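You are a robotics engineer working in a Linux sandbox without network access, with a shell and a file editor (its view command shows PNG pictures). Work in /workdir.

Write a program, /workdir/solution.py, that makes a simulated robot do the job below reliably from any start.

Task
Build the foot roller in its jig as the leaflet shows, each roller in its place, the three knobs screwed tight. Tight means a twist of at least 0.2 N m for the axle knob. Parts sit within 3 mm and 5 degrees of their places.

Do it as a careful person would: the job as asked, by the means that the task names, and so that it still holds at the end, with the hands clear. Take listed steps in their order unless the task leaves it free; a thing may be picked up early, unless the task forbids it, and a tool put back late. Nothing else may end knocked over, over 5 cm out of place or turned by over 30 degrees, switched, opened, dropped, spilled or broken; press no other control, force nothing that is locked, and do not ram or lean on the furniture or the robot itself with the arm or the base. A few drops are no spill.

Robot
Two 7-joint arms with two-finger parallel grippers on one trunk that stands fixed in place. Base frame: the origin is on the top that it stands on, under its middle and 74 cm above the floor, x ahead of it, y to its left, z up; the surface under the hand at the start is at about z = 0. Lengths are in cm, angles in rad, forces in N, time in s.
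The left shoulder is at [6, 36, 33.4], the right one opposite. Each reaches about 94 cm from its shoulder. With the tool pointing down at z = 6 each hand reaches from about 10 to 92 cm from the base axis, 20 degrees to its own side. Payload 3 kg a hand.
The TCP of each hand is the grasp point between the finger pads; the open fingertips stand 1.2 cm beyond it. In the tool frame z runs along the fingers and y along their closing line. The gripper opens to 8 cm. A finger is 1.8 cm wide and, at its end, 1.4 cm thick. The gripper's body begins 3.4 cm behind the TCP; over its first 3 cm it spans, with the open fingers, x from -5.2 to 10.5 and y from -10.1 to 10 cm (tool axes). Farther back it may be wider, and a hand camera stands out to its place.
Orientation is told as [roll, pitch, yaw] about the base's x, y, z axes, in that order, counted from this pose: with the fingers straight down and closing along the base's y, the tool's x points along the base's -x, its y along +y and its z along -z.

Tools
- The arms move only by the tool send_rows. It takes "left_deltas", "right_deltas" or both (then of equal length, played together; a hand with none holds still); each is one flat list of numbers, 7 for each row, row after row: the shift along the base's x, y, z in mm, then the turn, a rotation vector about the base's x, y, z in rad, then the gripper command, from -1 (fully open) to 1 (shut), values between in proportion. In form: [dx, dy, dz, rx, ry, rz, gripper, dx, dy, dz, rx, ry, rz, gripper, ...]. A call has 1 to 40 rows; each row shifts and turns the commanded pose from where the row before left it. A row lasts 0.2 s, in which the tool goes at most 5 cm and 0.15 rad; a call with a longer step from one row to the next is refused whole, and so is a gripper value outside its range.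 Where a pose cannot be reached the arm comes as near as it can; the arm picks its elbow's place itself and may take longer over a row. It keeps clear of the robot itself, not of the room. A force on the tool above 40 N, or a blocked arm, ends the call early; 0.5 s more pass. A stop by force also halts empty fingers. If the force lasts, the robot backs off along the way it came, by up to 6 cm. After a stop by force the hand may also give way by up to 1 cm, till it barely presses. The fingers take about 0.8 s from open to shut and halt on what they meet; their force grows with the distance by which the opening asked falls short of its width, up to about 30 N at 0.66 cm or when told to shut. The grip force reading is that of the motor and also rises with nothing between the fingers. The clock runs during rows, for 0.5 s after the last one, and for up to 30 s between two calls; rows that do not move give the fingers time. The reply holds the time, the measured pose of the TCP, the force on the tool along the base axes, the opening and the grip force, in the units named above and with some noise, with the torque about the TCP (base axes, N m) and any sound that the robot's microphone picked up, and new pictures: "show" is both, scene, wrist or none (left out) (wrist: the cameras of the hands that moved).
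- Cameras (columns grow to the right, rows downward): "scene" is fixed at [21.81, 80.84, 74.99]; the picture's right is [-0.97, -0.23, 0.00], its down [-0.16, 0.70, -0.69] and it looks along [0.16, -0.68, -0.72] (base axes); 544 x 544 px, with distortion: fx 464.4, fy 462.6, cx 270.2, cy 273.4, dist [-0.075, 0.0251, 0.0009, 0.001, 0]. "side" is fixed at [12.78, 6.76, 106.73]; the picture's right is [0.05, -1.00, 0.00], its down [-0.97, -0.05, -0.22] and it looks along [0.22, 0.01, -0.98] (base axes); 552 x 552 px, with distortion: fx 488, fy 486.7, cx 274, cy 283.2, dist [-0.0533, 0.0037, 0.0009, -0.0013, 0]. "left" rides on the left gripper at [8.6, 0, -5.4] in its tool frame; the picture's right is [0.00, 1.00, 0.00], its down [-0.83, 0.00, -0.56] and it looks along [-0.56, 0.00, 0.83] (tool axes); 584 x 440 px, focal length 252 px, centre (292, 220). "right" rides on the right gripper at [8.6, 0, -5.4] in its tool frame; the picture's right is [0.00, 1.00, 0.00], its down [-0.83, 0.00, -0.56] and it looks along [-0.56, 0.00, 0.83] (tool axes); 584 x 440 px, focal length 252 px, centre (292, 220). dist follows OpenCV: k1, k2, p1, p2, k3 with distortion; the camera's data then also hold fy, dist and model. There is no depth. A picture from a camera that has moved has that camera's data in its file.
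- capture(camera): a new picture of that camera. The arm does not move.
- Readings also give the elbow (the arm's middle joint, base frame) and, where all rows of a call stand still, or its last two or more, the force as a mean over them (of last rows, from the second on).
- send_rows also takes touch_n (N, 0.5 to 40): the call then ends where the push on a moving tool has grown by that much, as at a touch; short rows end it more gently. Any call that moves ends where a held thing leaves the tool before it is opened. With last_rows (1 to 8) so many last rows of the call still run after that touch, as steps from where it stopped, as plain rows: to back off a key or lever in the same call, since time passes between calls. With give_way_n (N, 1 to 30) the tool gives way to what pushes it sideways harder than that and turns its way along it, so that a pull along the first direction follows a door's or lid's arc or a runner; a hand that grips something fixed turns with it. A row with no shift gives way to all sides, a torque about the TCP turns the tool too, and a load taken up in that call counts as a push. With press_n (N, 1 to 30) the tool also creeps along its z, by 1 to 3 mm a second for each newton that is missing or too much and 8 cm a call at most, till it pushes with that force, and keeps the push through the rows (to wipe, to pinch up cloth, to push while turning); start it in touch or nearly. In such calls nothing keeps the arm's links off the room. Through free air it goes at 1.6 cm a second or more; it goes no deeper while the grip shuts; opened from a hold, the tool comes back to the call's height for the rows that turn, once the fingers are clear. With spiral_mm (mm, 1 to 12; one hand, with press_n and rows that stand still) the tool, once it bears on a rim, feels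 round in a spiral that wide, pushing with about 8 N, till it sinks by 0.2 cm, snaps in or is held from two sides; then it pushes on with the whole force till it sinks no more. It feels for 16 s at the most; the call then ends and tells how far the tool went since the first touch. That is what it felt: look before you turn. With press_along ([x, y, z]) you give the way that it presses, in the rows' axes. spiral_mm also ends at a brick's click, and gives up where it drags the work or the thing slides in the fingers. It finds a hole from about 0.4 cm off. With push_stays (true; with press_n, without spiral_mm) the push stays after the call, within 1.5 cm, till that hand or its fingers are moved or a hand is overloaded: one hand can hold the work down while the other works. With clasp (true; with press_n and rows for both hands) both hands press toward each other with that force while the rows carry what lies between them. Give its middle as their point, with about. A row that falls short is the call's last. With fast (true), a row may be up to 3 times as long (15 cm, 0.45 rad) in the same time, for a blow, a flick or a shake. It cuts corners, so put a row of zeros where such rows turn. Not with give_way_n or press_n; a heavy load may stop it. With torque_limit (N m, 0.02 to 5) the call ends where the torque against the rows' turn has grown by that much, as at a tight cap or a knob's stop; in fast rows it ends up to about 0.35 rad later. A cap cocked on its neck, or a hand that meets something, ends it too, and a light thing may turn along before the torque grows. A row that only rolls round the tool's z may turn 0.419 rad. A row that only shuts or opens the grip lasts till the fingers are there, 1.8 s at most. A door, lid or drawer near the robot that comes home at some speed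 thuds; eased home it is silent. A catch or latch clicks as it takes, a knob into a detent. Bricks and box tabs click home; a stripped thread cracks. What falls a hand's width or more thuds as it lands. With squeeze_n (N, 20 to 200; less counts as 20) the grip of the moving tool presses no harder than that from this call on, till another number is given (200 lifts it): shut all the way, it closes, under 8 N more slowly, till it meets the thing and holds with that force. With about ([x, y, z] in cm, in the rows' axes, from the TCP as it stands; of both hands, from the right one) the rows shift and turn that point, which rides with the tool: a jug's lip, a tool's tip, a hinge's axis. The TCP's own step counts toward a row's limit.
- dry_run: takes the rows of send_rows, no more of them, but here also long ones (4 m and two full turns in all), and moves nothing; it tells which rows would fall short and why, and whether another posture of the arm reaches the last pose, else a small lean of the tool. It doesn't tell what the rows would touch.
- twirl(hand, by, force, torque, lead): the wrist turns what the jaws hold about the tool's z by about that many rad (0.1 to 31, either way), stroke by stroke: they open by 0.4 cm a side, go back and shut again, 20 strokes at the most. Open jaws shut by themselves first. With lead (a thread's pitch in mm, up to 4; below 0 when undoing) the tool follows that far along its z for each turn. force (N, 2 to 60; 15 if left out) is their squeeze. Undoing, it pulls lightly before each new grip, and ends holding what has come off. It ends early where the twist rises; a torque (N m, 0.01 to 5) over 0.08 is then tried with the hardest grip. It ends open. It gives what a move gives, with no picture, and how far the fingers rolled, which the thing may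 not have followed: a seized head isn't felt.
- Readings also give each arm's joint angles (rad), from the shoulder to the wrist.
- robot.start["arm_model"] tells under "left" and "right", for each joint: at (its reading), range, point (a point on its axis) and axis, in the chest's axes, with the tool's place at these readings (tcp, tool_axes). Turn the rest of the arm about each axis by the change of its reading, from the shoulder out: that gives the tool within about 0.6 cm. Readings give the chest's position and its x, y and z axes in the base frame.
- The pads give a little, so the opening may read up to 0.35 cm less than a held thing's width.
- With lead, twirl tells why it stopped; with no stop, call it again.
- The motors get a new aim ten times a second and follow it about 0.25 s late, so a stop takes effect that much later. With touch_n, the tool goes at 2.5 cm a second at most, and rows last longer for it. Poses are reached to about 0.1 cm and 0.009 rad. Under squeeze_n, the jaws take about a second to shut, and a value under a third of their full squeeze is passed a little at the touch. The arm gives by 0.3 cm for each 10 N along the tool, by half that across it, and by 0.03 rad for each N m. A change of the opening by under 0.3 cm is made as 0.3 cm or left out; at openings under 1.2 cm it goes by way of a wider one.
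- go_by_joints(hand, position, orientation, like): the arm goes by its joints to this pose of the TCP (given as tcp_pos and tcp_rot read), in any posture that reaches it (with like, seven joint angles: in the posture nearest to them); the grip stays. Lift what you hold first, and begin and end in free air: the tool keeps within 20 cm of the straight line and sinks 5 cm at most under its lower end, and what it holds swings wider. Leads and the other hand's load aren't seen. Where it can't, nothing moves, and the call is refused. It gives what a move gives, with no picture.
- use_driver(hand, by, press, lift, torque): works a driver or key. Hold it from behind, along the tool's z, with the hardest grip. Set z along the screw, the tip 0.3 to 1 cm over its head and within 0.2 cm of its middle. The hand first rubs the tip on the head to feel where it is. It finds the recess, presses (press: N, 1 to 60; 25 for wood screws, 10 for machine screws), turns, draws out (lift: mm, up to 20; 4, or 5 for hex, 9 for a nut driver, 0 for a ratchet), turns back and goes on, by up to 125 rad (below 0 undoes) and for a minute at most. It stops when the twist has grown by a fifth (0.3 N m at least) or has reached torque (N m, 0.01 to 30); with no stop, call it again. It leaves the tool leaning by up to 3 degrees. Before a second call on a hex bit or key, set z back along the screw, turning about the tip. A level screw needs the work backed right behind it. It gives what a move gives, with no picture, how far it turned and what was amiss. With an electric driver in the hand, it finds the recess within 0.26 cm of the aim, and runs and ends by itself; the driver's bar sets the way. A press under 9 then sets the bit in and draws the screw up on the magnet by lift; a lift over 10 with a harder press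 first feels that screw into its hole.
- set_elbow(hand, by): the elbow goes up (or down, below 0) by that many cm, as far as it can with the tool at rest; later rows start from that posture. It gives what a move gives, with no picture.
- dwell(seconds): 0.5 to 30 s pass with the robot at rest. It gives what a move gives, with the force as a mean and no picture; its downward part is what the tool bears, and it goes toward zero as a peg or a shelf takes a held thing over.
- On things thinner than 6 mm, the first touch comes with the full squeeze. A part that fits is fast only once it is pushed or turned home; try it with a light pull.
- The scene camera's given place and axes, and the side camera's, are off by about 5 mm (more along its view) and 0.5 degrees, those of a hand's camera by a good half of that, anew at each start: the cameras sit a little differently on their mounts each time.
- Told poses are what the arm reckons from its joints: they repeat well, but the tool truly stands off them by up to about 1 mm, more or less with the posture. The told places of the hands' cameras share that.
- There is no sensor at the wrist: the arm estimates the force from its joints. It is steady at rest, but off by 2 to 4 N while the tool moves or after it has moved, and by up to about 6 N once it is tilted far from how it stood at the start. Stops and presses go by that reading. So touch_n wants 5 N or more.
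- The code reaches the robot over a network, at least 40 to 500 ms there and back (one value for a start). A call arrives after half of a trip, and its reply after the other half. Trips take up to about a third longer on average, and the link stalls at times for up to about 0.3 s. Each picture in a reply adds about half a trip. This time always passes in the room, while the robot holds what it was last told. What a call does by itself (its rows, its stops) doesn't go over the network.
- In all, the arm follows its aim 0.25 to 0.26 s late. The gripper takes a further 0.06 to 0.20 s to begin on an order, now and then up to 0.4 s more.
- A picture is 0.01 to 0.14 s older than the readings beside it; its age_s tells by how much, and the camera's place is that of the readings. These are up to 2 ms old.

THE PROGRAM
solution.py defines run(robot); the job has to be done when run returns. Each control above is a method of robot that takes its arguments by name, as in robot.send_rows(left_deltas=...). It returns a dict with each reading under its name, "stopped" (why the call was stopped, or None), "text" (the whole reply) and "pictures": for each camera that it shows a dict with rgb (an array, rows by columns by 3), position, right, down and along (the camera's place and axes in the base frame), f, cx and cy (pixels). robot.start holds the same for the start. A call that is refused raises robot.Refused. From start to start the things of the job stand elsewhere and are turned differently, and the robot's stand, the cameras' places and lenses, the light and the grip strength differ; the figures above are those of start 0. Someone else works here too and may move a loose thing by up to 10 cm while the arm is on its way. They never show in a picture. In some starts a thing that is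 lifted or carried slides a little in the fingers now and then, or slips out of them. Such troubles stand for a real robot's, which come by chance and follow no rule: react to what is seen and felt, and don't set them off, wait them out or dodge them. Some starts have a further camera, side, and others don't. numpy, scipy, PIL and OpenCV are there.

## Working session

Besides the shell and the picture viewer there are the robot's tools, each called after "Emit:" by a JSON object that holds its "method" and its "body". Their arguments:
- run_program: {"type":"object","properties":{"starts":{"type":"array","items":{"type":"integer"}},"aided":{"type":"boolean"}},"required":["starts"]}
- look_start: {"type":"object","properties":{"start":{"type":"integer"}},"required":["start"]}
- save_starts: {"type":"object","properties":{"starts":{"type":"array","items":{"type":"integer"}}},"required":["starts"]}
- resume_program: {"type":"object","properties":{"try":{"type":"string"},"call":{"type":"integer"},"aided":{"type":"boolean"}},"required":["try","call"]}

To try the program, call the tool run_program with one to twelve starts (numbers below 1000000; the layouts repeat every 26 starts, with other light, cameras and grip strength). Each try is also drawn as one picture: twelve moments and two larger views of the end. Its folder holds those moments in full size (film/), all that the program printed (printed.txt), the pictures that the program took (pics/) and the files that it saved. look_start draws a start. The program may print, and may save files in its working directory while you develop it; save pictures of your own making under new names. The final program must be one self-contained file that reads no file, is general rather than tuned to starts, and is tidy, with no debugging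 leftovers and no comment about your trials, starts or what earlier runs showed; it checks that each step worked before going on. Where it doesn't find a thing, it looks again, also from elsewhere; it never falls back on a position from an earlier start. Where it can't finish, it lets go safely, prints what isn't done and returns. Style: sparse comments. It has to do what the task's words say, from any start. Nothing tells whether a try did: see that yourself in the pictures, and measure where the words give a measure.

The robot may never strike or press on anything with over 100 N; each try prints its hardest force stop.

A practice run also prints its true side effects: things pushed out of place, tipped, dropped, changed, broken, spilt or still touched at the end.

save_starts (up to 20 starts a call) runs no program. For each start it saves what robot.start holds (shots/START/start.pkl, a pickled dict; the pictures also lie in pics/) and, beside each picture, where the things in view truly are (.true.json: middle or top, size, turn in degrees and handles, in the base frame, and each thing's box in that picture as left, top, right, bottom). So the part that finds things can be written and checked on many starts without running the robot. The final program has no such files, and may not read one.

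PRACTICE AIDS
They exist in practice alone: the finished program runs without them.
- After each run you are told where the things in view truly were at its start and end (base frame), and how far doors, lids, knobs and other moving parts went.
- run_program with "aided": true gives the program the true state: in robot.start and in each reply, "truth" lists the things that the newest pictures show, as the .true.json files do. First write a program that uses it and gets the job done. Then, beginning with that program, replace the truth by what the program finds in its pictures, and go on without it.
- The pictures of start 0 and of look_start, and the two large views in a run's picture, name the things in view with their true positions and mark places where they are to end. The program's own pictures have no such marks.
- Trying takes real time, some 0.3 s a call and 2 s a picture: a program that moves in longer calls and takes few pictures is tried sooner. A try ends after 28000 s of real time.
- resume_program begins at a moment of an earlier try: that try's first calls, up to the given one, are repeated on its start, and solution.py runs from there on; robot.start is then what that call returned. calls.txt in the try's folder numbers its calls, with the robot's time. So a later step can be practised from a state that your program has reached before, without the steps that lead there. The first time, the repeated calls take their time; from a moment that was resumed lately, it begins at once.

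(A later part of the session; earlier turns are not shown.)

```bash
cd /workdir && cat src/g_hand.py src/a_head.py
```

```text
# How each part is taken: the TCP's height over its foot, the opening, and the widths that mean it is held.
Grip = namedtuple("Grip", "height opening least most")
GRIPS = {"axle board": Grip(12.4, 3.5, 0.55, 1.3), "side board": Grip(1.45, 6.5, 4.8, 5.45),
         "knob": Grip(1.5, 4.5, 2.15, 3.0), **{kind: Grip(2.7, 5.9, 3.8, 4.7) for kind in ROLLERS}}

# The tilts at which the hand still clears the table when it sets a part down.
TILT_RANGE = {"knob": (-0.64, 0.95), **dict.fromkeys(ROLLERS, (-0.66, 1.0))}


class Hold(namedtuple("Hold", "thing place axes")):
    """A part in the fingers, with its foot's place and its axes in the tool's frame."""

    @classmethod
    def of(cls, thing, place, axes):
        """The hold that a tool at this pose gets; the fingers draw the part into their middle."""
        own = axes.T @ thing.axes
        return cls(thing, (thing.middle - place) @ axes * [1, 0, 1] - own[:, 2] * OUTLINES[thing.kind][3] / 2, own)

    def solid(self):
        return self.place + SOLIDS[self.thing.kind] @ self.axes.T

    def balls(self):
        hull = self.thing.balls()
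        return np.c_[self.place + hull[:, :3] @ self.axes.T, hull[:, 3]]

    def tool_pose(self, place, yaw):
        """Where the tool has to be for the part to stand upright at a place."""
        axes = turn(UP * yaw) @ self.axes.T
        return place - axes @ self.place, axes

    def release(self):
        """The tool's tilt that sets the part down most nearly upright: its cost, the tilt, and the part's lean then."""
        x, y, z = self.axes[:, 2]
        upright = np.arctan2(x, -z)
        if not self.thing.lean:
            return 0.0, upright, 0.0
        if abs(y) > 0.7:
            return 1.5, 0.0, np.pi / 2
        options = []
        for quarters in (0, 1, -1, 2):
            rank = abs(quarters) if self.thing.kind == "knob" else quarters % 2
            ideal = wrap(upright + quarters * np.pi / 2)
            tilt = np.clip(ideal, *TILT_RANGE[self.thing.kind])
            options.append((rank + (40 if rank else 1.5) * (ideal - tilt) ** 2, tilt, rank * np.pi / 2))
        return min(options)


def fit_hold(view, place, axes, hold):
    """How a board sits in the fingers, by its outline."""
    level = turn([0.0, -hold.release()[1], 0.0])

    def moved(values):
        swing = turn(level @ values[3:])
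        return Hold(hold.thing, swing @ hold.place + level @ values[:3], swing @ hold.axes)

    def model(values):
        return place + moved(values).solid() @ axes.T

    doubt = {"axle board": [0.1, 0.02, 0.5, 0.01, 0.01, 0.1],
             "side board": [0.5, 0.02, 0.3, 0.003, 0.05, 0.003]}[hold.thing.kind]
    values, support = fit_outline([view], model, np.zeros(6), doubt, (1.2, 0.6, 0.3), "board")
    return moved(values) if support > 0.3 else hold


class Hand:
    """One arm: its readings, the pose last asked of it, and its moves."""

    def __init__(self, robot, name, room):
        self.robot, self.name = robot, name
        self.arm = Arm(robot.start, name)
        self.planner = Planner(self.arm, room)
        self.other = self.hold = self.way = self.jig = None
        self.mount = np.zeros(6)
        self.opening = self.width = 8.0
        self.read(robot.start)
        self.aim = self.place, self.axes

    def pair(self, other):
        self.other = other
        self.planner.other_foot = np.vstack([other.arm.hull[other.arm.link == 0], [[*other.arm.shoulder, 6.8]]])

    def read(self, reply):
        self.place = np.array(reply[self.name + "_tcp_pos"])
        self.axes = Rotation.from_euler("xyz", reply[self.name + "_tcp_rot"]).as_matrix() @ DOWN_POSE
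        self.q = np.array(reply[self.name + "_joint angles"])
        self.gap = reply[self.name + "_finger_gap"]
        self.moment = np.array(reply[self.name + "_moment"])
        return reply

    def check_hold(self, stopped):
        if not self.hold:
            return
        moved = "left the tool" in (stopped or "")
        if moved:
            self.rows(count=5)
        if self.gap < 0.4:
            lost, self.hold = self.hold, None
            raise Slipped(lost.thing.kind, self.place + self.axes @ lost.place)
        if moved or abs(self.gap - self.width) > 0.35:
            self.width = self.gap
            raise Trouble(f"the {self.hold.thing.kind} part has shifted in the fingers")

    def held_place(self):
        return self.place + self.axes @ self.hold.place

    def tool_balls(self, loaded=True):
        load = [self.hold.balls()] if self.hold and loaded else []
        return np.vstack([HAND_BALLS, finger_balls(max(self.gap, self.opening)), *load])

    def hull(self, q=None, loaded=True):
        centres, radii, _ = self.arm.balls(self.q if q is None else q, self.tool_balls(loaded))
        return np.c_[centres.reshape(-1, 3), np.tile(radii, len(centres))]

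    def order(self):
        return 1 - self.opening / 4

    def rows(self, shift=np.zeros(3), twist=np.zeros(3), count=1, **options):
        row = [*(10 * shift / count), *(twist / count), self.order()]
        return self.read(self.robot.send_rows(**{self.name + "_deltas": [float(v) for v in row] * count}, **options))

    def line(self, place, axes=None, step=3.0, **options):
        """Goes straight to a pose; False if something stopped it on the way."""
        start, axes = self.aim[0], self.aim[1] if axes is None else axes
        shift, twist = place - start, turn_between(self.aim[1], axes)
        count = int(np.clip(np.ceil(max(np.linalg.norm(shift) / step, np.linalg.norm(twist) / 0.1)), 1, 40))
        stopped = self.rows(shift, twist, count, **options)["stopped"]
        miss = np.linalg.norm(self.place - place)
        if stopped:
            part = np.clip((self.place - start) @ shift / max(shift @ shift, 1e-6), 0, 1)
            self.aim = start + part * shift, turn(part * twist) @ self.aim[1]
        elif miss > 0.2 or np.linalg.norm(turn_between(self.axes, axes)) > 0.03:
            self.aim = self.place, self.axes
        else:
            self.aim = np.array(place), axes
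        self.check_hold(stopped)
        return not stopped and miss < 0.6

    def shift(self, by, twist=np.zeros(3), **options):
        return self.line(self.aim[0] + by, turn(twist) @ self.aim[1], **options)

    def touch_down(self, height, step):
        """Lowers the held part's foot to a height, or until it rests on something; gives the height it came to."""
        for force in (6, 9):
            if self.shift(UP * (height - self.held_place()[2]), step=step, touch_n=force):
                break
        return self.held_place()[2]

    def twirl(self, angle):
        options = {"torque": 0.35, "lead": 1.0} if angle > 0 else {"lead": -1.0}
        reply = self.read(self.robot.twirl(hand=self.name, by=angle, force=15, **options))
        self.aim, self.opening = (self.place, self.axes), self.gap
        return reply

    def grip(self, opening):
        self.opening = opening
        self.rows()
        self.width = self.gap

    def let_go(self):
        hold, self.hold = self.hold, None
        self.grip(GRIPS[hold.thing.kind].opening)

    def enter(self, way):
        """Goes to where a straight way in begins, and makes sure that the robot would go in and out again."""
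        self.travel(way.postures[-1], way.postures)
        self.way = way
        rows = [float(v) for sign in (1, -1) for v in [*(sign * (way.place - way.hover)), 0, 0, 0, self.order()] * 10]
        if "would fall short" in self.robot.dry_run(**{self.name + "_deltas": rows})["text"]:
            raise Trouble(f"the {self.name} hand would come too near the robot")

    def leave(self):
        """Goes back out of the straight way that it is on."""
        if self.way:
            _, axes, hover, postures, _ = self.way
            left = (self.aim[0] - hover) @ axes[:, 2]
            if left > 0.1:
                self.shift(-left * axes[:, 2])
            self.way = None
            if np.linalg.norm(self.place - hover) > 2.0 and not (self.line(hover, axes) or self.hop(postures[-1])):
                raise Trouble(f"the {self.name} hand can't back out")

    def hop(self, q):
        """Goes by the joints to a posture; False if the robot won't."""
        (place,), (axes,) = self.arm.forward(q)
        angles = Rotation.from_matrix(axes @ DOWN_POSE).as_euler("xyz")
        try:
            reply = self.read(self.robot.go_by_joints(hand=self.name, position=place.tolist(),
                                                      orientation=angles.tolist(), like=q.tolist()))
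        except self.robot.Refused:
            return False
        arrived = not reply["stopped"] and np.linalg.norm(self.place - place) < 0.6
        self.aim = (place, axes) if arrived else (self.place, self.axes)
        self.check_hold(reply["stopped"])
        if not arrived:
            raise Trouble(f"the {self.name} arm was stopped on its way")
        return True

    def follow(self, goal):
        """Makes a straight joint move; what the robot won't do by its joints is done in short lines."""
        for _ in range(16):
            if self.hop(goal):
                return
            (place,), (axes,) = self.arm.forward(goal)
            left = np.linalg.norm(place - self.place) / 9 + np.linalg.norm(turn_between(self.axes, axes))
            if left > 2 and self.hop((self.q + goal) / 2):
                continue
            (place,), (axes,) = self.arm.forward(self.q + (goal - self.q) / max(1.0, left))
            if not self.line(place, axes):
                break
            if left <= 1:
                return
        raise Trouble(f"the {self.name} arm can't go on")

    def stages(self, a, b):
        """Splits a joint move until each piece stays near its straight line."""
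        way = self.arm.forward(np.linspace(a, b, 9))[0]
        bulge = np.linalg.norm(way - np.linspace(way[0], way[-1], 9), axis=1).max()
        if bulge < 9 and way[:, 2].min() > min(way[0, 2], way[-1, 2]) - 2.5 and np.abs(b - a).max() < 3.0:
            return [b]
        return self.stages(a, (a + b) / 2) + self.stages((a + b) / 2, b)

    def travel(self, goal, then=(), polite=False):
        """Goes to a posture through free air. The other arm makes room, also for the postures in then."""
        self.leave()
        path = None if polite else self.planner.path(self.q, goal, self.tool_balls(), alone=True)
        if path:
            swept = [self.planner.sweep(a, b)[::3] for a, b in zip(path, path[1:])]
            self.other.avoid(self.hull(np.vstack([*swept, goal, *then])))
        self.planner.other = self.other.hull()
        path = self.planner.path(self.q, goal, self.tool_balls())
        if not path or self.planner.other_gap(np.vstack([goal, *then]), self.tool_balls()) < 0.5:
            raise Trouble(f"the {self.name} arm finds no clear way")
        for a, b in zip(path, path[1:]):
            for q in self.stages(a, b):
                self.follow(q)

    def avoid(self, balls):
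        """Moves this arm out of the way of the given balls, if it is in it."""
        def gaps(q):
            centres, radii, link = self.arm.balls(q, self.tool_balls())
            lower = ball_gaps(centres[:, link == 1], radii[link == 1], balls)
            return np.minimum(ball_gaps(centres[:, link > 1], radii[link > 1], balls), 3 * lower)

        balls = balls[np.unique(np.round(balls / 2.5), axis=0, return_index=True)[1]]
        now = gaps(self.q)[0]
        if now > 7.5:
            return
        self.planner.other = self.other.hull()
        nodes, slack = self.planner.free_nodes(self.tool_balls(), self.q[6])
        room = gaps(nodes)
        merit = (np.minimum(room, 9) + 0.2 * np.minimum(room, 20) + 0.5 * np.minimum(slack, 7)
                 - np.linalg.norm((nodes - self.q) * JOINT_WEIGHT, axis=1))
        for k in np.argsort(-merit)[:4]:
            if room[k] > now + 0.7 and self.planner.path(self.q, nodes[k], self.tool_balls()):
                return self.travel(nodes[k], polite=True)


"""Builds the foot roller: axle board into the jig, nine rollers, side board, three knobs."""
from collections import namedtuple
from contextlib import suppress

import cv2
import numpy as np
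from scipy.sparse import csr_matrix
from scipy.sparse.csgraph import dijkstra
from scipy.spatial.distance import cdist
from scipy.spatial.transform import Rotation

HANDS = ("left", "right")
UP = np.array([0.0, 0.0, 1.0])
DOWN_POSE = np.diag([-1.0, 1.0, -1.0])

# The leaflet's order: three layers of rollers, each told from one end of the row to the other.
LAYERS = (("fluted", "studded", "fluted"), ("studded", "ridged", "studded"), ("fluted", "studded", "fluted"))
ROLLERS = ("fluted", "studded", "ridged")
BOARDS = ("axle board", "side board")
ROUND = (*ROLLERS, "knob")

# Sizes in cm.
JIG = (22.35, 9.57, 0.8)
FENCE_TOP = 1.7
BOARD = (17.6, 5.2, 1.6)
LEAFLET = (42.0, 19.3, 26.5)
PITCH = 5.73
AXLE_TOP, AXLE_SHOULDER = 15.05, 12.6
ROLLER_R, ROLLER_H, BORE_R = 2.2, 3.6, 0.55
KNOB_R, KNOB_H = 1.35, 1.7


class Trouble(Exception):
    """A step did not work out."""


class Slipped(Trouble):
    """A part has left the fingers."""

    def __init__(self, kind, place):
        super().__init__(f"the {kind} part slipped out of the fingers")
        self.kind, self.place = kind, place


def heading(angle):
    return np.array([np.cos(angle), np.sin(angle), 0.0])


def wrap(angle, period=2 * np.pi):
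    return (angle + period / 2) % period - period / 2


def turn(vector):
    return Rotation.from_rotvec(vector).as_matrix()


def turn_between(axes, goal):
    return Rotation.from_matrix(goal @ axes.T).as_rotvec()


def tool_axes(yaw, tilt=0.0):
    """Fingers down; a tilt above 0 swings them toward the camera's side."""
    return turn(UP * yaw) @ DOWN_POSE @ turn([0.0, tilt, 0.0])


def yaw_of(axes):
    return np.arctan2(-axes[..., 0, 1], axes[..., 1, 1])


def chain(a, b, radius, spacing=None):
    """Balls (x, y, z, radius) along a line."""
    a, b = np.asarray(a, float), np.asarray(b, float)
    count = int(np.ceil(np.linalg.norm(b - a) / (spacing or radius))) + 1
    return np.c_[np.linspace(a, b, count), np.full(count, radius)]
```

```bash
cd /workdir && cat src/f_find.py src/f_scene.py
```

```text
CELL = 0.4
GROUND = np.stack(np.meshgrid(np.arange(-16, 100, CELL), np.arange(-104, 104, CELL), 0.0, indexing="ij"), -1)[:, :, 0]


def box(length, width, height):
    return np.array([[x * length / 2, y * width / 2, z] for z in (0, height) for x in (-1, 1) for y in (-1, 1)])


def rings(*profile, count=24):
    angles = np.arange(count) * 2 * np.pi / count
    return np.vstack([np.c_[r * np.cos(angles), r * np.sin(angles), np.full(count, z)] for r, z in profile])


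SOLIDS = {"jig": box(*JIG), "knob": rings((1.32, 0), (1.32, 1.1), (1.08, 1.47), (0.5, 1.62)),
          "leaflet": np.array([[x * LEAFLET[0] / 2, y, z] for x in (-1, 1) for y, z in
                               ((0, 0), (LEAFLET[1] / 2, LEAFLET[2] / 2), LEAFLET[1:], (LEAFLET[1] - 3, 0))]),
          **{kind: box(17.51, 5.17, 1.52) for kind in BOARDS},
          **{kind: rings((1.75, 0), (2.16, 0.35), (2.16, 3.25), (1.75, 3.6)) for kind in ROLLERS}}


def find_edges(view, points, reach, colour=None, by_light=False):
    """Follows the outline of a convex solid and seeks its edge in the picture, up to reach cm aside.

    Gives, for each spot on the outline: its weights on the points, the outward normal, the edge's pixel,
    and whether an edge was found. Without a colour, the edge is that between the table and anything else.
    """
    corners = view.project(points)
    order = cv2.convexHull(corners.astype(np.float32), returnPoints=False)[:, 0]
    sides = corners[np.roll(order, -1)] - corners[order]
    lengths = np.linalg.norm(sides, axis=1) + 1e-9
    run = np.linspace(0, lengths.sum(), int(np.clip(lengths.sum() / 3, 24, 240)), endpoint=False)
    side = np.searchsorted(np.cumsum(lengths), run, "right")
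    part = ((run - (np.cumsum(lengths) - lengths)[side]) / lengths[side])[:, None]
    weights = np.eye(len(points))[order[side]] * (1 - part) + np.eye(len(points))[np.roll(order, -1)[side]] * part
    spots, along = view.project(weights @ points), sides[side] / lengths[side, None]
    normals = along[:, ::-1] * [1, -1]

    span = np.ceil(max(reach / view.pixel_size(points.mean(0)), 2.0)) + 1
    steps = np.arange(-span, span + 0.01, 0.25)
    lines = spots[:, None] + normals[:, None] * steps[:, None]
    image = view.darkness if by_light else view.coolness
    profile = sum(sample(image, lines + k * along[:, None], cv2.INTER_CUBIC) for k in (-1, 0, 1)) / 3
    own = view.colours[colour] if colour else 1 - view.colours["table"]
    inner, outer = (sample(own, lines[:, 4:-4] + k * normals[:, None]) for k in (-2.5, 3.5))
    slope = profile[:, 8:] - profile[:, :-8]
    rated = np.where((inner > 0.5) & (outer < 0.5), slope, 0)
    peak, rows = rated[:, 1:-1].argmax(1) + 1, np.arange(len(spots))
    before, top, after = (slope[rows, peak + k] for k in (-1, 0, 1))
    offsets = steps[peak + 4] + 0.125 * np.clip((before - after) / np.minimum(before - 2 * top + after, -1e-6), -1, 1)
    edges = spots + normals * offsets[:, None]
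    found = (rated[rows, peak] > 3) & (top >= before) & (top >= after)
    return weights, normals, edges, found & view.inside(edges, 4) & (sample(view.open, edges) > 0.5)


def fit_outline(views, model, guess, doubt, reaches, colour=None, by_light=False):
    """Adjusts the values that model turns into a solid until its outline lies on the pictures' edges.

    Doubt is how far each value may stray. Gives the values and the share of the outline that bears them out.
    """
    values, doubt, support = np.array(guess, float), np.array(doubt), 0.0
    for reach in reaches:
        points = model(values)
        seen = [(view, *find_edges(view, points, reach, colour, by_light)) for view in views]
        if sum(found.sum() for *_, found in seen) < 10:
            return values, 0.0
        pixel = np.mean([view.pixel_size(points.mean(0)) for view in views])

        def misses(trial):
            solid = model(trial)
            return np.concatenate([((view.project(weights[found] @ solid) - edges[found]) * normals[found]).sum(1)
                                   for view, weights, normals, edges, found in seen])

        for scale in np.array([3, 1.5, 1, 1]) * max(0.4, 0.25 * reach / pixel):
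            miss = misses(values)
            jac = np.array([(misses(values + step) - miss) * 1e3 for step in np.diag(doubt) / 1e3])
            weighted = jac * 0.2 / (1 + (miss / scale) ** 2)
            values = values - doubt * np.linalg.solve(weighted @ jac.T + np.eye(len(values)),
                                                      weighted @ miss + (values - guess) / doubt)
        support = (np.abs(misses(values)) < max(1.3, 0.25 / pixel)).sum() / sum(len(found) for *_, found in seen)
    return values, support


def fit_thing(views, thing, reaches=(1.0, 0.5), colour=None):
    """A copy of the thing, moved on its level to where the pictures show it, and the support for that."""
    def placed(values):
        return Thing(thing.kind, [*values[:2], thing.place[2]], values[2], thing.lean)

    doubt = 3.0, 3.0, 1e-6 if thing.kind in ROUND and not thing.lies else 0.3
    values, support = fit_outline(views, lambda v: placed(v).world(SOLIDS[thing.kind]),
                                  [*thing.place[:2], thing.yaw], doubt, reaches, colour)
    return placed(values), support


def fit_mount(views, jig):
    """How a hand's camera really sits and where the jig is, from views of its top face; and the support."""
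    face = box(*JIG[:2], JIG[2] - 0.1)[4:]

    def model(values):
        for view in views:
            view.remount(values[:6])
        return Thing("jig", [*values[6:8], 0], values[8]).world(face)

    jig = fit_thing(views[:2], jig, (2.0, 1.0))[0]
    values, support = fit_outline(views, model, [0] * 6 + [*jig.place[:2], jig.yaw],
                                  [0.25, 0.25, 0.4] + [0.005] * 3 + [5, 5, 1], (1.5, 0.8, 0.4, 0.3), by_light=True)
    return values[:6], Thing("jig", [*values[6:8], 0], values[8]), support


def find_hole(view, centre, axes, radius, reach):
    """The middle of a dark round hole in the plane through centre, and how much darker than its rim it is."""
    step = radius / 12
    ticks = np.arange(-round(reach / step) - 24, round(reach / step) + 25) * step
    grid = centre + np.stack(np.meshgrid(ticks, ticks, 0.0, indexing="ij"), -1)[:, :, 0] @ axes.T
    light = np.log(10 - sample(view.darkness, view.project(grid)))
    disc, inner, outer = (patch(1, 0, 0, 0, rounding=size, size=22) for size in (12, 13, 21))
    rim = outer & ~inner
    rows, columns = np.indices(rim.shape) - 22
    sides = [average(light, rim & half) for half in (rows > 6, rows < -6, columns > 6, columns < -6)]
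    darker = (np.min(sides, axis=0) - average(light, disc))[24:-24, 24:-24]
    scores = (np.mean(sides, axis=0) - average(light, disc))[24:-24, 24:-24] + 0.3 * darker
    cell = np.unravel_index(scores.argmax(), scores.shape)
    return grid[24:-24, 24:-24][cell], darker[cell]


def fit_round(view, guess, reaches=(1.0, 0.5)):
    """A roller or a knob in the pose that suits the picture best, and the support for that.

    A hole on top shows a roller to stand upright and a knob to be upside down; a knob's dome has none.
    The guessed pose is favoured, the more the less the view can tell.
    """
    knob, pixel, options = guess.kind == "knob", view.pixel_size(guess.place), []
    vague = knob and pixel > (0.125 if view.steepness(guess.place) > 0.85 else 0.085)
    favour = 0.3 if vague else max(0.02, 2 * pixel - 0.23)
    lying = [(guess.yaw + k * np.pi / 6, np.pi / 2) for k in range(12 if knob else 6)]
    for yaw, lean in [(0.0, 0.0)] + [(0.0, np.pi)] * knob + lying:
        thing, support = fit_thing([view], Thing(guess.kind, guess.place, yaw, lean), reaches)
        points = thing.world(SOLIDS[thing.kind])
        weights, normals, edges, found = find_edges(view, points, 0.4)
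        misses = ((view.project(weights @ points) - edges) * normals).sum(1)
        score = (found * np.exp(-(misses / max(0.8, 0.08 / pixel)) ** 2)).mean()
        if lean == np.pi * knob:
            top = thing.place + UP * (thing.outline[3] - 0.1)
            contrast = find_hole(view, top, np.eye(3), 0.3 if knob else BORE_R, 0.35)[1]
            if contrast > 0.8:
                return thing, support
            score += 0.6 * (contrast - 0.45)
        elif knob and lean and (thing.middle - view.place) @ thing.axes[:, 2] > 0.4 * pixel * view.focal[0]:
            score += 0.3 * (find_hole(view, thing.world([0, 0, 0]), thing.axes, 0.3, 0.3)[1] - 0.3)
        options.append((score + favour * thing.is_near(guess, 5.0, 0.12), thing, support))
    return max(options, key=lambda option: option[0])[1:]


def patch(step, yaw, length, width, centre=(0, 0), rounding=0.0, size=14):
    """A mask of a turned rectangle with round corners; its rows run along x, its columns along y."""
    ticks = np.arange(-round(size / step), round(size / step) + 1) * step
    points = np.stack(np.meshgrid(ticks, ticks, indexing="ij"), -1) @ turn(UP * yaw)[:2, :2] - centre
    return outside(np.abs(points[..., 0]) - length / 2, np.abs(points[..., 1]) - width / 2) <= rounding


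def average(image, mask):
    return cv2.filter2D(image, -1, mask.astype(np.float32) / mask.sum(), borderType=cv2.BORDER_CONSTANT)


def peaks(scores, least, apart):
    """Cells of the local bests, the best first."""
    scores, cells = scores.copy(), []
    while scores.max() > least and len(cells) < 8:
        row, column = np.unravel_index(scores.argmax(), scores.shape)
        cells.append((row, column))
        cv2.circle(scores, (int(column), int(row)), int(apart), -1.0, -1)
    return cells


def ends_there(view, thing):
    """Whether both ends of a board or of the jig are in sight, and where they should be."""
    colour, half = "jig" if thing.kind == "jig" else "wood", OUTLINES[thing.kind][0]
    for end in (-1, 1):
        within, beyond = (thing.world([[end * (half + out), y, 0.8] for y in np.linspace(-1.8, 1.8, 5)])
                          for out in (-1, 1.8))
        if view.shows(beyond).mean() < 0.5 or view.share(colour, within) < 0.35 or view.share(colour, beyond) > 0.65:
            return False
    return True


def axle_contrast(view, board):
    """How far thin rods stand out from their background where a board's axles would be."""
    rods = board.world([[x, 0, z] for x in (-PITCH, 0, PITCH) for z in np.arange(3.5, 12.6)])
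    rods = rods[view.shows(rods, 8)]
    if len(rods) < 6:
        return None
    aside = np.cross(view.place - rods, UP)
    aside /= np.linalg.norm(aside, axis=1, keepdims=True)
    tones = sample(view.tones, view.project(rods[:, None] + aside[:, None] * np.c_[[-1.0, 1.0, -0.25, 0, 0.25]]))
    contrast = np.linalg.norm(tones[:, 2:, None] - tones[:, None, :2], axis=3).min(2).max(1)
    return np.median(contrast)


def find_things(view, known=(), with_jig=False):
    """The parts that a picture shows on the table; those that are known are expected to lie as before."""
    step, ground = CELL, GROUND + 1.2 * UP
    valid = view.shows(ground) & (view.steepness(ground) > 0.5)
    if valid.sum() < 500:
        return []
    column, row, columns, rows = cv2.boundingRect(valid.astype(np.uint8))
    ground, valid = (grid[row:row + rows, column:column + columns] for grid in (ground, valid))
    pixels = view.project(ground)
    maps = {name: sample(mask, pixels) * valid for name, mask in view.colours.items()}

    guesses, yaws = [], np.arange(30) * np.pi / 30
    for kind, colour, (length, width, _) in [("side board", "wood", BOARD)] + [("jig", "jig", JIG)] * with_jig:
        scores, votes = [], maps[colour] - maps["table"]
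        for yaw in yaws:
            inner = patch(step, yaw, length, width)
            band = patch(step, yaw, length + 3, width + 3) & ~inner
            scores.append(average(votes, inner) - average(votes, band) / 2)
        scores = np.array(scores)
        guesses += [Thing(kind, ground[cell] * [1, 1, 0], yaws[scores[(..., *cell)].argmax()])
                    for cell in peaks(scores.max(0), 0.72, 4.5 / step)]
    for kind in ROUND:
        radius = OUTLINES[kind][2]
        inner = patch(step, 0, 0, 0, rounding=radius, size=4.4)
        band = patch(step, 0, 0, 0, rounding=radius + 1.6, size=4.4) & ~inner
        spill = average(maps[kind], band)
        scores = (average(maps[kind], inner) + (average(maps["table"], band) - spill) / 2) * (spill < 0.36)
        guesses += [Thing(kind, ground[cell] * [1, 1, 0]) for cell in peaks(scores, 0.72, 1.7 * radius / step)]

    things = []
    for guess in guesses:
        if any(thing.covers(guess.place, 1.0) for thing in things):
            continue
        for old in known:
            if old.kind == guess.kind and old.covers(guess.place, 0.7):
                guess = Thing(old.kind, guess.place, old.yaw, old.lean)
        thing, support = fit_round(view, guess) if guess.kind in ROUND else fit_thing([view], guess)
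        if support < 0.5 or np.linalg.norm(thing.place - guess.place) > 2.5:
            continue
        if not (view.shows(thing.world(SOLIDS[thing.kind])).mean() > 0.9 if thing.kind in ROUND
                else ends_there(view, thing)):
            continue
        if thing.kind in BOARDS:
            contrast = axle_contrast(view, thing)
            if contrast is None:
                continue
            thing.kind = "axle board" if contrast > 0.155 else "side board"
        thing.blur = view.blur(thing.place)
        things.append(thing)
    return things


def find_leaflet(views, table):
    """The leaning sheet: its lower edge has table in front and at both ends, and none behind."""
    seen, width, best = table[::2, ::2].astype(np.float32), LEAFLET[0], (0.0, None)
    for yaw in np.radians(np.arange(-170, -9, 2.5)):
        behind, front, left, right = (average(seen, patch(2 * CELL, yaw, *size, centre, size=26)) for size, centre in (
            ((width - 4, 6), (0, 4)), ((width, 2), (0, -1.5)),
            ((3, 4), (-width / 2 - 2, 0.5)), ((3, 4), (width / 2 + 2, 0.5))))
        scores = (2 * front + left + right) / 4 - 2 * behind
        cell = np.unravel_index(scores.argmax(), scores.shape)
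        if scores[cell] > best[0]:
            best = scores[cell], Thing("leaflet", GROUND[::2, ::2][cell], yaw)
    if best[0] < 0.7:
        return None
    return fit_thing(views, best[1], (3.0, 1.5, 0.8))[0]


WALL_NORMALS = np.array([heading(angle)[:2] for angle in np.radians(np.arange(-100, 100.1, 2.5))])


class Scene(Room):
    """The room as the pictures so far show it. A wall may stand wherever the table has not been seen to go on."""

    def __init__(self):
        super().__init__()
        self.table = np.zeros(GROUND.shape[:2], bool)
        self.walls = np.c_[WALL_NORMALS, np.zeros(len(WALL_NORMALS))]
        self.jig = None

    def widen(self, balls):
        self.walls[:, 2] = np.maximum(self.walls[:, 2], (balls[:, :2] @ WALL_NORMALS.T + balls[:, 3:]).max(0))

    def loose(self, *kinds):
        return [thing for thing in self.things if thing.kind in kinds and not thing.built]

    def screens(self, with_build):
        """Solids that hide what lies behind them."""
        prisms = MAST_FOOT + [row for thing in self.things if thing.built and with_build for row in thing.prisms()]
        solids = [box(2 * (length + rounding), 2 * (width + rounding), top) @ turn(UP * yaw).T + [x, y, 0]
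                  for x, y, yaw, length, width, rounding, top in prisms]
        return solids + ([self.leaflet.world(SOLIDS["leaflet"])] if self.leaflet else [])

    def chart(self, view):
        clean = cv2.morphologyEx(view.colours["table"].astype(np.uint8), cv2.MORPH_OPEN, np.ones((3, 3), np.uint8))
        _, labels, stats, _ = cv2.connectedComponentsWithStats(clean)
        large = (clean > 0) & (stats[labels, cv2.CC_STAT_AREA] > 1500)
        seen = view.shows(GROUND) & (view.steepness(GROUND) > 0.42)
        seen &= sample(large.astype(np.float32), view.project(GROUND)) > 0.9
        self.table |= seen
        points = GROUND[cv2.erode(seen.astype(np.uint8), np.ones((3, 3), np.uint8)) > 0][::5]
        if len(points):
            doubt = 0.018 * np.linalg.norm(points - view.place, axis=1) / view.steepness(points)
            self.widen(np.c_[points, 2.8 - doubt])

    def update(self, view):
        """Takes in what a picture shows. Things are sought only once the leaflet's drawings can be left out."""
        self.chart(view)
        if not self.leaflet:
            return
        for thing in self.loose(*BOARDS, *ROUND):
            core = thing.world(0.5 * SOLIDS[thing.kind] + UP * OUTLINES[thing.kind][3] / 4)
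            if view.shows(core).all() and view.steepness(thing.place) > 0.5 and view.share("table", core) > 0.7:
                self.things.remove(thing)
        for thing in find_things(view, self.loose(*ROUND), self.jig is None):
            if thing.kind == "jig":
                thing.built, self.jig = True, thing
            elif any(other.covers(thing.place, 0.5) for other in self.things
                     if other.built or (other.kind in BOARDS and thing.kind in ROUND)):
                continue
            olds = [old for old in self.loose(*BOARDS, *ROUND)
                    if old.covers(thing.place, 1.0) or thing.covers(old.place, 1.0) or old.kind == thing.kind in BOARDS]
            same = [old for old in olds
                    if np.linalg.norm(old.place - thing.place) < 1.5 and old.blur < 0.8 * thing.blur]
            self.things = [old for old in self.things if old not in olds] + (same[:1] or [thing])
```

```bash
cd /workdir && cat src/b_arm.py src/c_room.py src/d_plan.py src/e_view.py
```

```text
HAND_BALLS = np.vstack([
    chain([0, -7, -7.2], [0, 7, -7.2], 3.3, 3.5),
    chain([0, -8.4, -5.3], [0, 8.4, -5.3], 1.9, 2.4), [[0, -9.3, -4.3, 1.0], [0, 9.3, -4.3, 1.0]],
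    chain([-3.8, -4, -4.9], [-3.8, 4, -4.9], 1.7, 2.0),
    chain([-3.8, -4, -7.3], [-3.8, 4, -7.3], 1.8, 2.7),
    chain([3.5, 0, -9], [6.5, 0, -7.2], 1.1, 2.0),
    [[8.7, -0.6, -5.8, 2.3], [8.7, 0.6, -5.8, 2.3]],
])
MAST_BALLS = np.vstack([chain([0, 0, 11], [-14.5, 0, 83], 2.4, 2.8), chain([-9.5, 0, 9.5], [5.7, 0, 9.5], 2.8),
                        [[0, 0, 3, 5.5], [-13, 0, 90, 5.0], [-9, 0, 95, 8.0]]])
MAST_FOOT = [(-1.9, 0, 0, 8.7, 2.2, 0.5, 11.1), (0, 0, 0, 0, 0, 5.0, 6.5)]


def hand_depth(tilt):
    """How far a tilted hand reaches below its TCP: by a fingertip, its back or the camera."""
    return max(z * np.cos(tilt) - x * np.sin(tilt) for x, z in ((0.9, 1.2), (-0.9, 1.2), (-5.3, -4.5), (9.7, -5.0)))


def finger_balls(gap):
    return np.array([[x, side * (gap / 2 + out), z, radius] for side in (-1, 1) for x, out, z, radius in
                     ((-0.3, 0.7, 0.45, 0.75), (0.3, 0.7, 0.45, 0.75), (0, 1.0, -1.0, 1.05), (0, 1.6, -2.5, 1.25))])


class Arm:
    """Kinematics of one arm and a hull of balls round it, for many postures at a time."""

    def __init__(self, start, hand):
        model, chest = start["arm_model"][hand], np.array(start["chest position"])
        self.hand = hand
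        self.at = np.array(model["at"])
        self.low, self.high = np.array(model["range"]).T
        self.point = np.array(model["point"]) + chest
        self.axis = np.array(model["axis"]) / np.linalg.norm(model["axis"], axis=1)[:, None]
        self.tcp = np.array(model["tcp"]) + chest
        self.axes = Rotation.from_matrix(np.transpose(model["tool_axes"])).as_matrix()
        self.sense = self.axis[0, 2]
        self.shoulder = self.point[0]

        p, a, foot = self.point, self.axis, self.shoulder * [1, 1, 0]
        fore = a[4] * np.sign(a[4] @ (p[4] - p[3]))
        tool, aside = self.axes[:, 2], self.sense * a[5]
        links = (
            (0, chain(foot + UP * 3, foot + UP * 9, 8.5)), (0, chain(foot + [-5, 0, 4], foot + [-9, 0, 3], 9.5)),
            (0, chain(foot + UP * 15, foot + UP * 25, 6.2)),
            (1, chain(p[0] - 6.5 * a[1], p[0] + 6.5 * a[1], 6.3)),
            (2, chain(p[0] + 0.25 * (p[2] - p[0]), p[0] + 0.85 * (p[2] - p[0]), 6.3)),
            (3, chain(p[3] - 5.8 * a[3], p[3] + 5.8 * a[3], 6.0)),
            (4, chain(p[4] - 32 * fore, p[4] - 20 * fore, 6.1)),
            (5, chain(p[4] - 17 * fore + 5 * aside, p[4] - 6 * fore + 8 * aside, 4.0)),
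            (5, chain(p[4] - 0.5 * aside, p[4] + 8 * aside, 5.0)),
            (6, chain(p[6] - 14 * tool, p[6] - 2 * tool, 4.9, 4.0)),
        )
        self.link = np.concatenate([[k] * len(balls) for k, balls in links])
        self.hull = np.vstack([balls for _, balls in links])

    def frames(self, q):
        rot, shift = np.tile(np.eye(3), (len(q), 1, 1)), np.zeros((len(q), 3))
        rots, shifts = [rot], [shift]
        for j in range(7):
            cross, angle = np.cross(np.eye(3), self.axis[j]), (q[:, j] - self.at[j])[:, None, None]
            step = np.eye(3) + np.sin(angle) * cross + (1 - np.cos(angle)) * (cross @ cross)
            shift = shift + np.einsum("nij,nj->ni", rot, self.point[j] - step @ self.point[j])
            rot = rot @ step
            rots.append(rot)
            shifts.append(shift)
        return np.stack(rots, 1), np.stack(shifts, 1)

    def forward(self, q):
        rots, shifts = self.frames(np.atleast_2d(q))
        return rots[:, 7] @ self.tcp + shifts[:, 7], rots[:, 7] @ self.axes

    def inverse(self, places, axes, swivel=0.0, seed=None):
        """Postures for tool poses with the third joint held, and which of them reach their pose."""
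        places = np.atleast_2d(places)
        axes = np.broadcast_to(axes, (len(places), 3, 3))
        if seed is None:
            bearing = np.arctan2(places[:, 1] - self.shoulder[1], places[:, 0] - self.shoulder[0])
            middle = (self.low[6] + self.high[6]) / 2
            q = np.tile([0.0, 0.0, 0.0, 2.3, 0.0, 0.85, 0.0], (len(places), 1))
            q[:, 2] = swivel
            q[:, 0] = self.sense * bearing - swivel
            q[:, 6] = wrap(self.sense * (bearing - yaw_of(axes)) - middle) + middle
        else:
            q = np.array(np.broadcast_to(seed, (len(places), 7)))
        for _ in range(20):
            rots, shifts = self.frames(q)
            tip = rots[:, 7] @ self.tcp + shifts[:, 7]
            twist = Rotation.from_matrix(axes @ (rots[:, 7] @ self.axes).transpose(0, 2, 1)).as_rotvec()
            error = np.c_[(places - tip) / 30, twist]
            if np.abs(error).max() < 1e-4:
                break
            axis = np.einsum("njab,jb->nja", rots[:, :7], self.axis)
            lever = tip[:, None] - np.einsum("njab,jb->nja", rots[:, :7], self.point) - shifts[:, :7]
            jac = np.concatenate([np.cross(axis, lever) / 30, axis], 2)
            jac[:, 2] = 0
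            step = (jac @ np.linalg.solve(jac.transpose(0, 2, 1) @ jac + 1e-3 * np.eye(6), error[..., None]))[..., 0]
            step /= np.maximum(1, np.abs(step).max(1, keepdims=True) / 0.5)
            q = np.clip(q + step, self.low + 0.04, self.high - 0.04)
        return q, np.linalg.norm(error, axis=1) < 3e-3

    def balls(self, q, tool_balls):
        """Centres for each posture, radii and link numbers; the tool's balls are told in its own frame."""
        rots, shifts = self.frames(np.atleast_2d(q))
        link = np.r_[self.link, np.full(len(tool_balls), 7)]
        rest = np.vstack([self.hull[:, :3], self.tcp + tool_balls[:, :3] @ self.axes.T])
        centres = np.concatenate([rest[link == k] @ rots[:, k].transpose(0, 2, 1) + shifts[:, k, None]
                                  for k in range(8)], 1)
        return centres, np.r_[self.hull[:, 3], tool_balls[:, 3]], link


# Half length, half width, rounding and height of each outline.
OUTLINES = {"jig": (JIG[0] / 2, JIG[1] / 2, 0, JIG[2]), "knob": (0, 0, KNOB_R, KNOB_H),
            "leaflet": (LEAFLET[0] / 2, LEAFLET[1], 0, LEAFLET[2]),
            **{kind: (BOARD[0] / 2, BOARD[1] / 2, 0, BOARD[2]) for kind in BOARDS},
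            **{kind: (0, 0, ROLLER_R, ROLLER_H) for kind in ROLLERS}}


class Thing:
    """A part or the jig, placed by the spot under its middle. Its own x runs along its length.

    A part that has fallen over has a lean about that axis.
    """

    def __init__(self, kind, place, yaw=0.0, lean=0.0):
        self.kind, self.place, self.yaw, self.lean = kind, np.array(place, float), yaw, lean
        self.lies = abs(np.sin(lean)) > 0.5
        length, width, rounding, height = OUTLINES[kind]
        self.outline = (length + rounding, height / 2, 0, 2 * (width + rounding)) if self.lies else OUTLINES[kind]
        self.built = False
        self.blur = 0.0

    @property
    def axes(self):
        return Rotation.from_euler("xz", [self.lean, self.yaw]).as_matrix()

    @property
    def middle(self):
        return self.place + UP * self.outline[3] / 2

    def world(self, points):
        """Points that are told from the middle of its foot, in its own axes."""
        return self.middle + (np.asarray(points) - UP * OUTLINES[self.kind][3] / 2) @ self.axes.T

    def covers(self, point, margin=0.0):
        length, width, rounding, _ = self.outline
        along, across, _ = np.abs((point - self.place) @ turn(UP * self.yaw))
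        return outside(along - length, across - width) < rounding + margin

    def is_near(self, other, shift, angle):
        if self.lies:
            aligned = abs(wrap(self.yaw - other.yaw, np.pi if self.kind in ROLLERS else 2 * np.pi)) < 4 * angle
        else:
            aligned = self.kind in ROUND or abs(wrap(self.yaw - other.yaw, np.pi)) < angle
        return aligned and self.lean == other.lean and np.linalg.norm(self.place - other.place) < shift

    def prisms(self, handled=False):
        """Of a part that is being handled, only the outer axles count."""
        (x, y, z), (*outline, height) = self.place, self.outline
        rows = [] if handled else [(x, y, self.yaw, *outline, z + height)]
        if self.kind == "jig" and not handled:
            rows.append((x, y, self.yaw, BOARD[0] / 2 + 1, BOARD[1] / 2 + 1, 0, FENCE_TOP))
        if self.kind == "axle board" and not (handled and self.built):
            axles = self.world([[k * PITCH, 0, AXLE_TOP] for k in (-1, 0, 1) if k or not handled])
            rows += [(x, y, 0, 0, 0, 0.5, top) for x, y, top in axles]
        return rows

    def balls(self):
        """A hull in its own frame."""
        if self.kind in ROLLERS:
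            return np.array([[0, 0, 1.2, 2.3], [0, 0, 2.4, 2.3]])
        if self.kind == "knob":
            return np.array([[0, 0, 0.85, 1.5]])
        hull = [chain([-7.7, y, 0.8], [7.7, y, 0.8], 1.4, 2.0) for y in (-1.4, 1.4)]
        if self.kind == "axle board":
            hull += [chain([x, 0, 3], [x, 0, AXLE_TOP - 0.7], 0.8, 2.0) for x in (-PITCH, PITCH)]
        return np.vstack(hull)


class Room:
    """What the arms have to keep clear of, beside the robot itself."""

    def __init__(self):
        self.things = []
        self.leaflet = None
        self.walls = np.zeros((0, 3))

    def distance(self, points, without=()):
        """From points to the nearest thing. Until the leaflet is found, it may stand anywhere."""
        if self.leaflet is None:
            return points[:, 2] - LEAFLET[2] - 1.5
        width, depth, height = LEAFLET
        x, y, z = ((points - self.leaflet.place) @ self.leaflet.axes).T
        face = np.maximum((z * depth - y * height) / np.hypot(depth, height), np.maximum(y - depth, z - height))
        nearest = outside(np.abs(x) - width / 2 - 0.3, face) - np.clip(0.3 + 0.03 * z, 0.3, 1.0)
        prisms = [row for thing in self.things for row in thing.prisms(thing in without)]
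        for x, y, yaw, length, width, rounding, top in prisms + MAST_FOOT:
            near = np.flatnonzero(points[:, 2] < top + 12)
            along, across, _ = np.abs((points[near] - [x, y, 0]) @ turn(UP * yaw)).T
            gap = outside(outside(along - length, across - width) - rounding, points[near, 2] - top)
            nearest[near] = np.minimum(nearest[near], gap)
        return nearest

    def wall_distance(self, points):
        return np.min(self.walls[:, 2] - points[..., :2] @ self.walls[:, :2].T, axis=-1, initial=99.0)


def outside(a, b):
    """Distance from a corner's solid, given the distances from its two faces."""
    return np.hypot(np.maximum(a, 0), np.maximum(b, 0)) + np.minimum(np.maximum(a, b), 0)


def ball_gaps(centres, radii, others):
    """For each posture, the least gap between its balls and balls that stand still."""
    gaps = cdist(centres.reshape(-1, 3), others[:, :3]) - others[:, 3]
    return (gaps.min(1).reshape(centres.shape[:2]) - radii).min(1)


JOINT_WEIGHT = np.array([1.0, 1.0, 0.9, 0.8, 0.4, 0.4, 0.25])
SWIVELS = (0.0, -0.5, 0.5, -1.0, 1.0)
BACK_OFF = np.array([0, 2, 4, 6.5, 9, 12, 15, 18, 21, 25, 29.0])
HOVER_Z = 19.5

# A straight way in along the fingers: its end, where it begins, and the postures on it.
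Approach = namedtuple("Approach", "place axes hover postures cost")


class Planner:
    """Finds postures and paths for one arm that keep clear of the room and of the robot."""

    def __init__(self, arm, room):
        self.arm, self.room = arm, room
        self.other = self.other_foot = None
        bearing, radius, height, swivel = (grid.ravel() for grid in np.meshgrid(
            np.arange(-2.1, 2.11, 0.3), (33, 44, 56, 68), (25, 37, 48), (0, -0.8, 0.8)))
        places = arm.shoulder * [1, 1, 0] + np.c_[radius * np.cos(bearing), radius * np.sin(bearing), height]
        q, reached = arm.inverse(places, np.array([tool_axes(yaw) for yaw in bearing]), swivel)
        rolls = np.linspace(arm.low[6] + 0.4, arm.high[6] - 0.4, 6)
        self.nodes = np.vstack([np.c_[q[reached, :6], np.full(reached.sum(), roll)] for roll in rolls])

    def slack(self, q, tool_balls, close=False, without=(), alone=False):
        """For each posture, the room that is left beyond the margins; they are narrow in close work."""
        centres, radii, link = self.arm.balls(q, tool_balls)
        tool, moving, outer = link == 7, link >= 3, link >= 5
        tips = np.r_[np.zeros(len(self.arm.link), bool), tool_balls[:, 2] > -3] if close else np.zeros_like(tool)
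        margin = np.where(tips, 0.2, np.where(tool, 0.5, 1.0)) if close else np.full(len(link), 2.0)
        things = self.room.distance(centres[:, moving].reshape(-1, 3), without).reshape(len(centres), -1)
        things -= 2.5 * np.abs(np.sin(np.atleast_2d(q)[:, 4:5])) * (link[moving] < 6) * close
        limbs, girth = centres[:, link >= 2], radii[link >= 2]
        own = np.linalg.norm(centres[:, outer, None] - centres[:, None, (link == 1) | (link == 2)], axis=3)
        robot = np.min([
            ball_gaps(limbs, girth, MAST_BALLS) - (1.2 if close else 3.0),
            ball_gaps(limbs, girth, self.other_foot if alone else self.other) - (2.0 if close else 4.0),
            ball_gaps(centres[:, outer], radii[outer], self.arm.hull[self.arm.link == 0]) - 1.5,
        ], axis=0)
        return np.min([
            (things - (radii + margin)[moving]).min(1),
            (centres[..., 2] - radii - margin)[:, moving & ~(tool & close)].min(1) - (0 if close else 3.0),
            (self.room.wall_distance(limbs) - girth).min(1) - 1.5,
            (own.min(2) - radii[outer]).min(1) - 6.3 - 3.0,
            np.minimum(robot, robot / 3) if close else robot,
        ], axis=0)

    def other_gap(self, q, tool_balls):
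        centres, radii, link = self.arm.balls(q, tool_balls)
        return ball_gaps(centres[:, link >= 2], radii[link >= 2], self.other).min()

    def approach(self, places, axes, tool_balls, near, without=(), costs=0.0):
        """The best of the given tool poses that can be come at in a straight line, or None."""
        places, costs = np.broadcast_to(places, (len(axes), 3)), np.broadcast_to(costs, len(axes))
        hulls = places[:, None] + tool_balls[:, :3] @ axes.transpose(0, 2, 1)
        gaps = self.room.distance(hulls.reshape(-1, 3), without).reshape(len(axes), -1) - tool_balls[:, 3]
        fits = np.flatnonzero(gaps.min(1) > 0.2)
        best = None
        for swivel in SWIVELS:
            if best is not None and best.cost < costs.min() + 2 * abs(swivel) + 1:
                break
            ways = {k: [] for k in fits}
            alive, q, least = fits, None, np.full(len(axes), 1.5)
            for back in BACK_OFF:
                if not len(alive):
                    break
                at = places[alive] - back * axes[alive, :, 2]
                q, good = self.arm.inverse(at, axes[alive], swivel, q)
                least[alive] = np.minimum(least[alive], self.slack(q, tool_balls, True, without, alone=True))
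                # Near a stretched wrist the robot would swing its elbow round by itself.
                good &= (least[alive] > 0) & ((q[:, 5] > 0.3) | (np.abs(q[:, 4]) < 0.2))
                free = good & (back >= 6) & (self.slack(q, tool_balls, alone=True) > 0)
                for k, posture, hover, is_free in zip(alive, q, at, free):
                    ways[k].append(posture)
                    cost = (costs[k] + 2 * abs(swivel) + 3 * (1.5 - least[k]) + 0.2 * max(0, HOVER_Z - hover[2])
                            + 0.15 * np.abs(posture - near).max())
                    if is_free and (best is None or cost < best.cost):
                        best = Approach(places[k], axes[k], hover, np.array(ways[k]), cost)
                good &= ~(free & (at[:, 2] >= HOVER_Z))
                alive, q = alive[good], q[good]
        return best

    def free_nodes(self, tool_balls, roll=None, alone=False):
        """The map's postures that are in free air, and their slack; with a roll, only those near it."""
        nodes = self.nodes if roll is None else self.nodes[np.abs(self.nodes[:, 6] - roll) < 1.0]
        slack = self.slack(nodes, tool_balls, alone=alone)
        return nodes[slack > 0.3], slack[slack > 0.3]

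    def sweep(self, a, b):
        return np.linspace(a, b, 2 + int(np.abs((b - a) * JOINT_WEIGHT).sum() / 0.04))

    def path(self, start, goal, tool_balls, alone=False):
        """Postures from start to goal with clear straight joint moves between them, or None."""
        ends = np.array([start, goal])
        places, axes = self.arm.forward(ends)
        least = self.slack(ends, tool_balls, alone=alone) - 0.3
        nodes = slack = None
        # The slack that is asked for grows with the distance from the two ends, up to a wish.
        for wish, growth in ((3.0, 0.15), (1.0, 0.1), (-0.3, 0.05), (-1.1, 0.02)):
            def clear(a, b):
                q = self.sweep(a, b)
                asked = (least + growth * cdist(self.arm.forward(q)[0], places)).min(1)
                return (self.slack(q, tool_balls, alone=alone) >= np.minimum(asked, wish)).all()

            if clear(start, goal):
                return [start, goal]
            if nodes is None:
                nodes, slack = self.free_nodes(tool_balls, alone=alone)
                lifts = [self.arm.inverse(places + UP * rise, axes, seed=ends)[0] for rise in (5, 12)]
            route = find_route(np.vstack([ends, *lifts, nodes[slack > wish]]), clear)
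            if route:
                return route
        return None


def find_route(nodes, clear):
    """A short way from the first posture to the second by way of the others, or None."""
    lengths = cdist(nodes * JOINT_WEIGHT, nodes * JOINT_WEIGHT)
    edges = np.zeros_like(lengths)
    for k, row in enumerate(lengths):
        nearest = np.argsort(row)[1:50 if k < 6 else 25]
        edges[k, nearest] = edges[nearest, k] = row[nearest] + 0.2
    edges, checked = csr_matrix(edges), set()
    for _ in range(200):
        costs, before = dijkstra(edges, indices=1, return_predecessors=True)
        if costs[0] > 1e3:
            return None
        route = [0]
        while route[-1] != 1:
            route.append(before[route[-1]])
        for a, b in zip(route, route[1:]):
            if (a, b) not in checked and not clear(nodes[a], nodes[b]):
                edges[a, b] = edges[b, a] = 1e4
                break
            checked.add((a, b))
        else:
            short = [0]
            while short[-1] < len(route) - 1:
                here = short[-1]
                short.append(next(k for k in range(len(route) - 1, here, -1)
                                  if k == here + 1 or clear(nodes[route[here]], nodes[route[k]])))
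            return [nodes[route[k]] for k in short]
    return None


CAMERA_PLACE = np.array([8.6, 0.0, -5.4])
CAMERA_AXES = np.array([[0.0, 1.0, 0.0], [-0.828, 0.0, -0.561], [-0.561, 0.0, 0.828]]).T


class View:
    """A picture with its camera. Colours are log ratios, counted from those of the blue table."""

    def __init__(self, picture, mount=np.zeros(6)):
        self.told_place = np.array(picture["position"], float)
        axes = np.transpose([picture[key] for key in ("right", "down", "along")])
        self.told_axes = Rotation.from_matrix(axes).as_matrix()
        self.focal = np.array([picture["f"], picture.get("fy", picture["f"])])
        self.centre = np.array([picture["cx"], picture["cy"]]) - 0.5
        self.lens = np.array(picture.get("dist", np.zeros(5)))
        self.remount(mount)

        self.rgb = np.asarray(picture["rgb"], np.float32)
        self.size = np.array(self.rgb.shape[1::-1])
        red, green, blue = np.log(cv2.GaussianBlur(self.rgb, (0, 0), 0.8) + 10).transpose(2, 0, 1)
        tones = np.dstack([blue - red, green - (red + blue) / 2, (red + green + blue) / 3])
        lit = tones[..., 2] > np.percentile(tones[..., 2], 75) - 1.0
        table = lit & (np.abs(tones[..., 0] - np.percentile(tones[lit, 0], 97)) < 0.12) & (tones[..., 1] < 0.2)
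        self.tones = tones - np.median(tones[table], axis=0)
        blue, green, light = self.tones.transpose(2, 0, 1)
        grey = (blue > -0.5) & (blue < -0.13) & (np.abs(green) < 0.12)
        wood = (blue < -0.49) & (green > -0.035) & (green < 0.18)
        self.colours = {name: mask.astype(np.float32) for name, mask in {
            "table": (blue > -0.13) & (np.abs(green) < 0.14) & (light > -0.85),
            "jig": grey & (light > -0.2), "knob": grey & (light < -0.2), "studded": green > 0.18,
            "ridged": (blue < -0.49) & (green <= -0.035), "fluted": wood, "wood": wood,
            "board": wood & (blue < -0.57)}.items()}
        self.coolness = self.rgb[..., 2] - self.rgb[..., 0]
        self.darkness = -self.rgb[..., :2].mean(2)
        self.open = np.ones_like(self.coolness)

    def remount(self, mount):
        """Corrects the told camera pose by a shift and a turn in the camera's own axes."""
        self.place = self.told_place + self.told_axes @ mount[:3]
        self.axes = self.told_axes @ turn(mount[3:])

    def project(self, points):
        local = (np.asarray(points, float) - self.place) @ self.axes
        flat = local[..., :2] / np.maximum(local[..., 2:], 1e-3)
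        if self.lens.any():
            flat = np.clip(flat, -1.2, 1.2)
            x, y, square = flat[..., 0], flat[..., 1], (flat ** 2).sum(-1)
            k1, k2, p1, p2, k3 = self.lens
            gain = 1 + square * (k1 + square * (k2 + square * k3))
            flat = np.stack([x * gain + 2 * p1 * x * y + p2 * (square + 2 * x * x),
                             y * gain + 2 * p2 * x * y + p1 * (square + 2 * y * y)], -1)
        return np.clip(self.centre + self.focal * flat, -1e4, 1e4)

    def inside(self, pixels, border=2):
        return ((pixels >= border) & (pixels < self.size - 1 - border)).all(-1)

    def steepness(self, points):
        rays = self.place - points
        return rays[..., 2] / np.linalg.norm(rays, axis=-1)

    def pixel_size(self, point):
        return np.linalg.norm(self.place - point) / self.focal[0]

    def blur(self, point):
        return self.pixel_size(point) / self.steepness(point)

    def cover(self, balls=np.zeros((0, 4)), solids=()):
        """Marks what the robot and other tall things hide."""
        hidden = np.zeros(self.rgb.shape[:2], np.uint8)
        depths = (balls[:, :3] - self.place) @ self.axes[:, 2]
        for pixel, depth, radius in zip(self.project(balls[:, :3]), depths, balls[:, 3]):
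            if depth > radius + 1 and np.abs(pixel).max() < 1500:
                cv2.circle(hidden, tuple(int(v) for v in pixel), int(self.focal[0] * (radius + 0.5) / depth), 1, -1)
        for points in solids:
            ahead = points[(points - self.place) @ self.axes[:, 2] > 2]
            if len(ahead) > 2:
                cv2.fillConvexPoly(hidden, cv2.convexHull(self.project(ahead).astype(np.int32)), 1)
        self.open[hidden > 0] = 0

    def shows(self, points, border=2):
        pixels = self.project(points)
        return self.inside(pixels, border) & (sample(self.open, pixels) > 0.5)

    def share(self, colour, points):
        """How much of the given points has that colour."""
        return sample(self.colours[colour], self.project(points)).mean()


def sample(image, pixels, method=cv2.INTER_LINEAR):
    grid = np.ascontiguousarray(pixels.reshape(len(pixels) if pixels.ndim > 1 else 1, -1, 2), np.float32)
    values = cv2.remap(image, grid, None, method, borderMode=cv2.BORDER_REPLICATE)
    return values.reshape(pixels.shape[:-1] + image.shape[2:])
```

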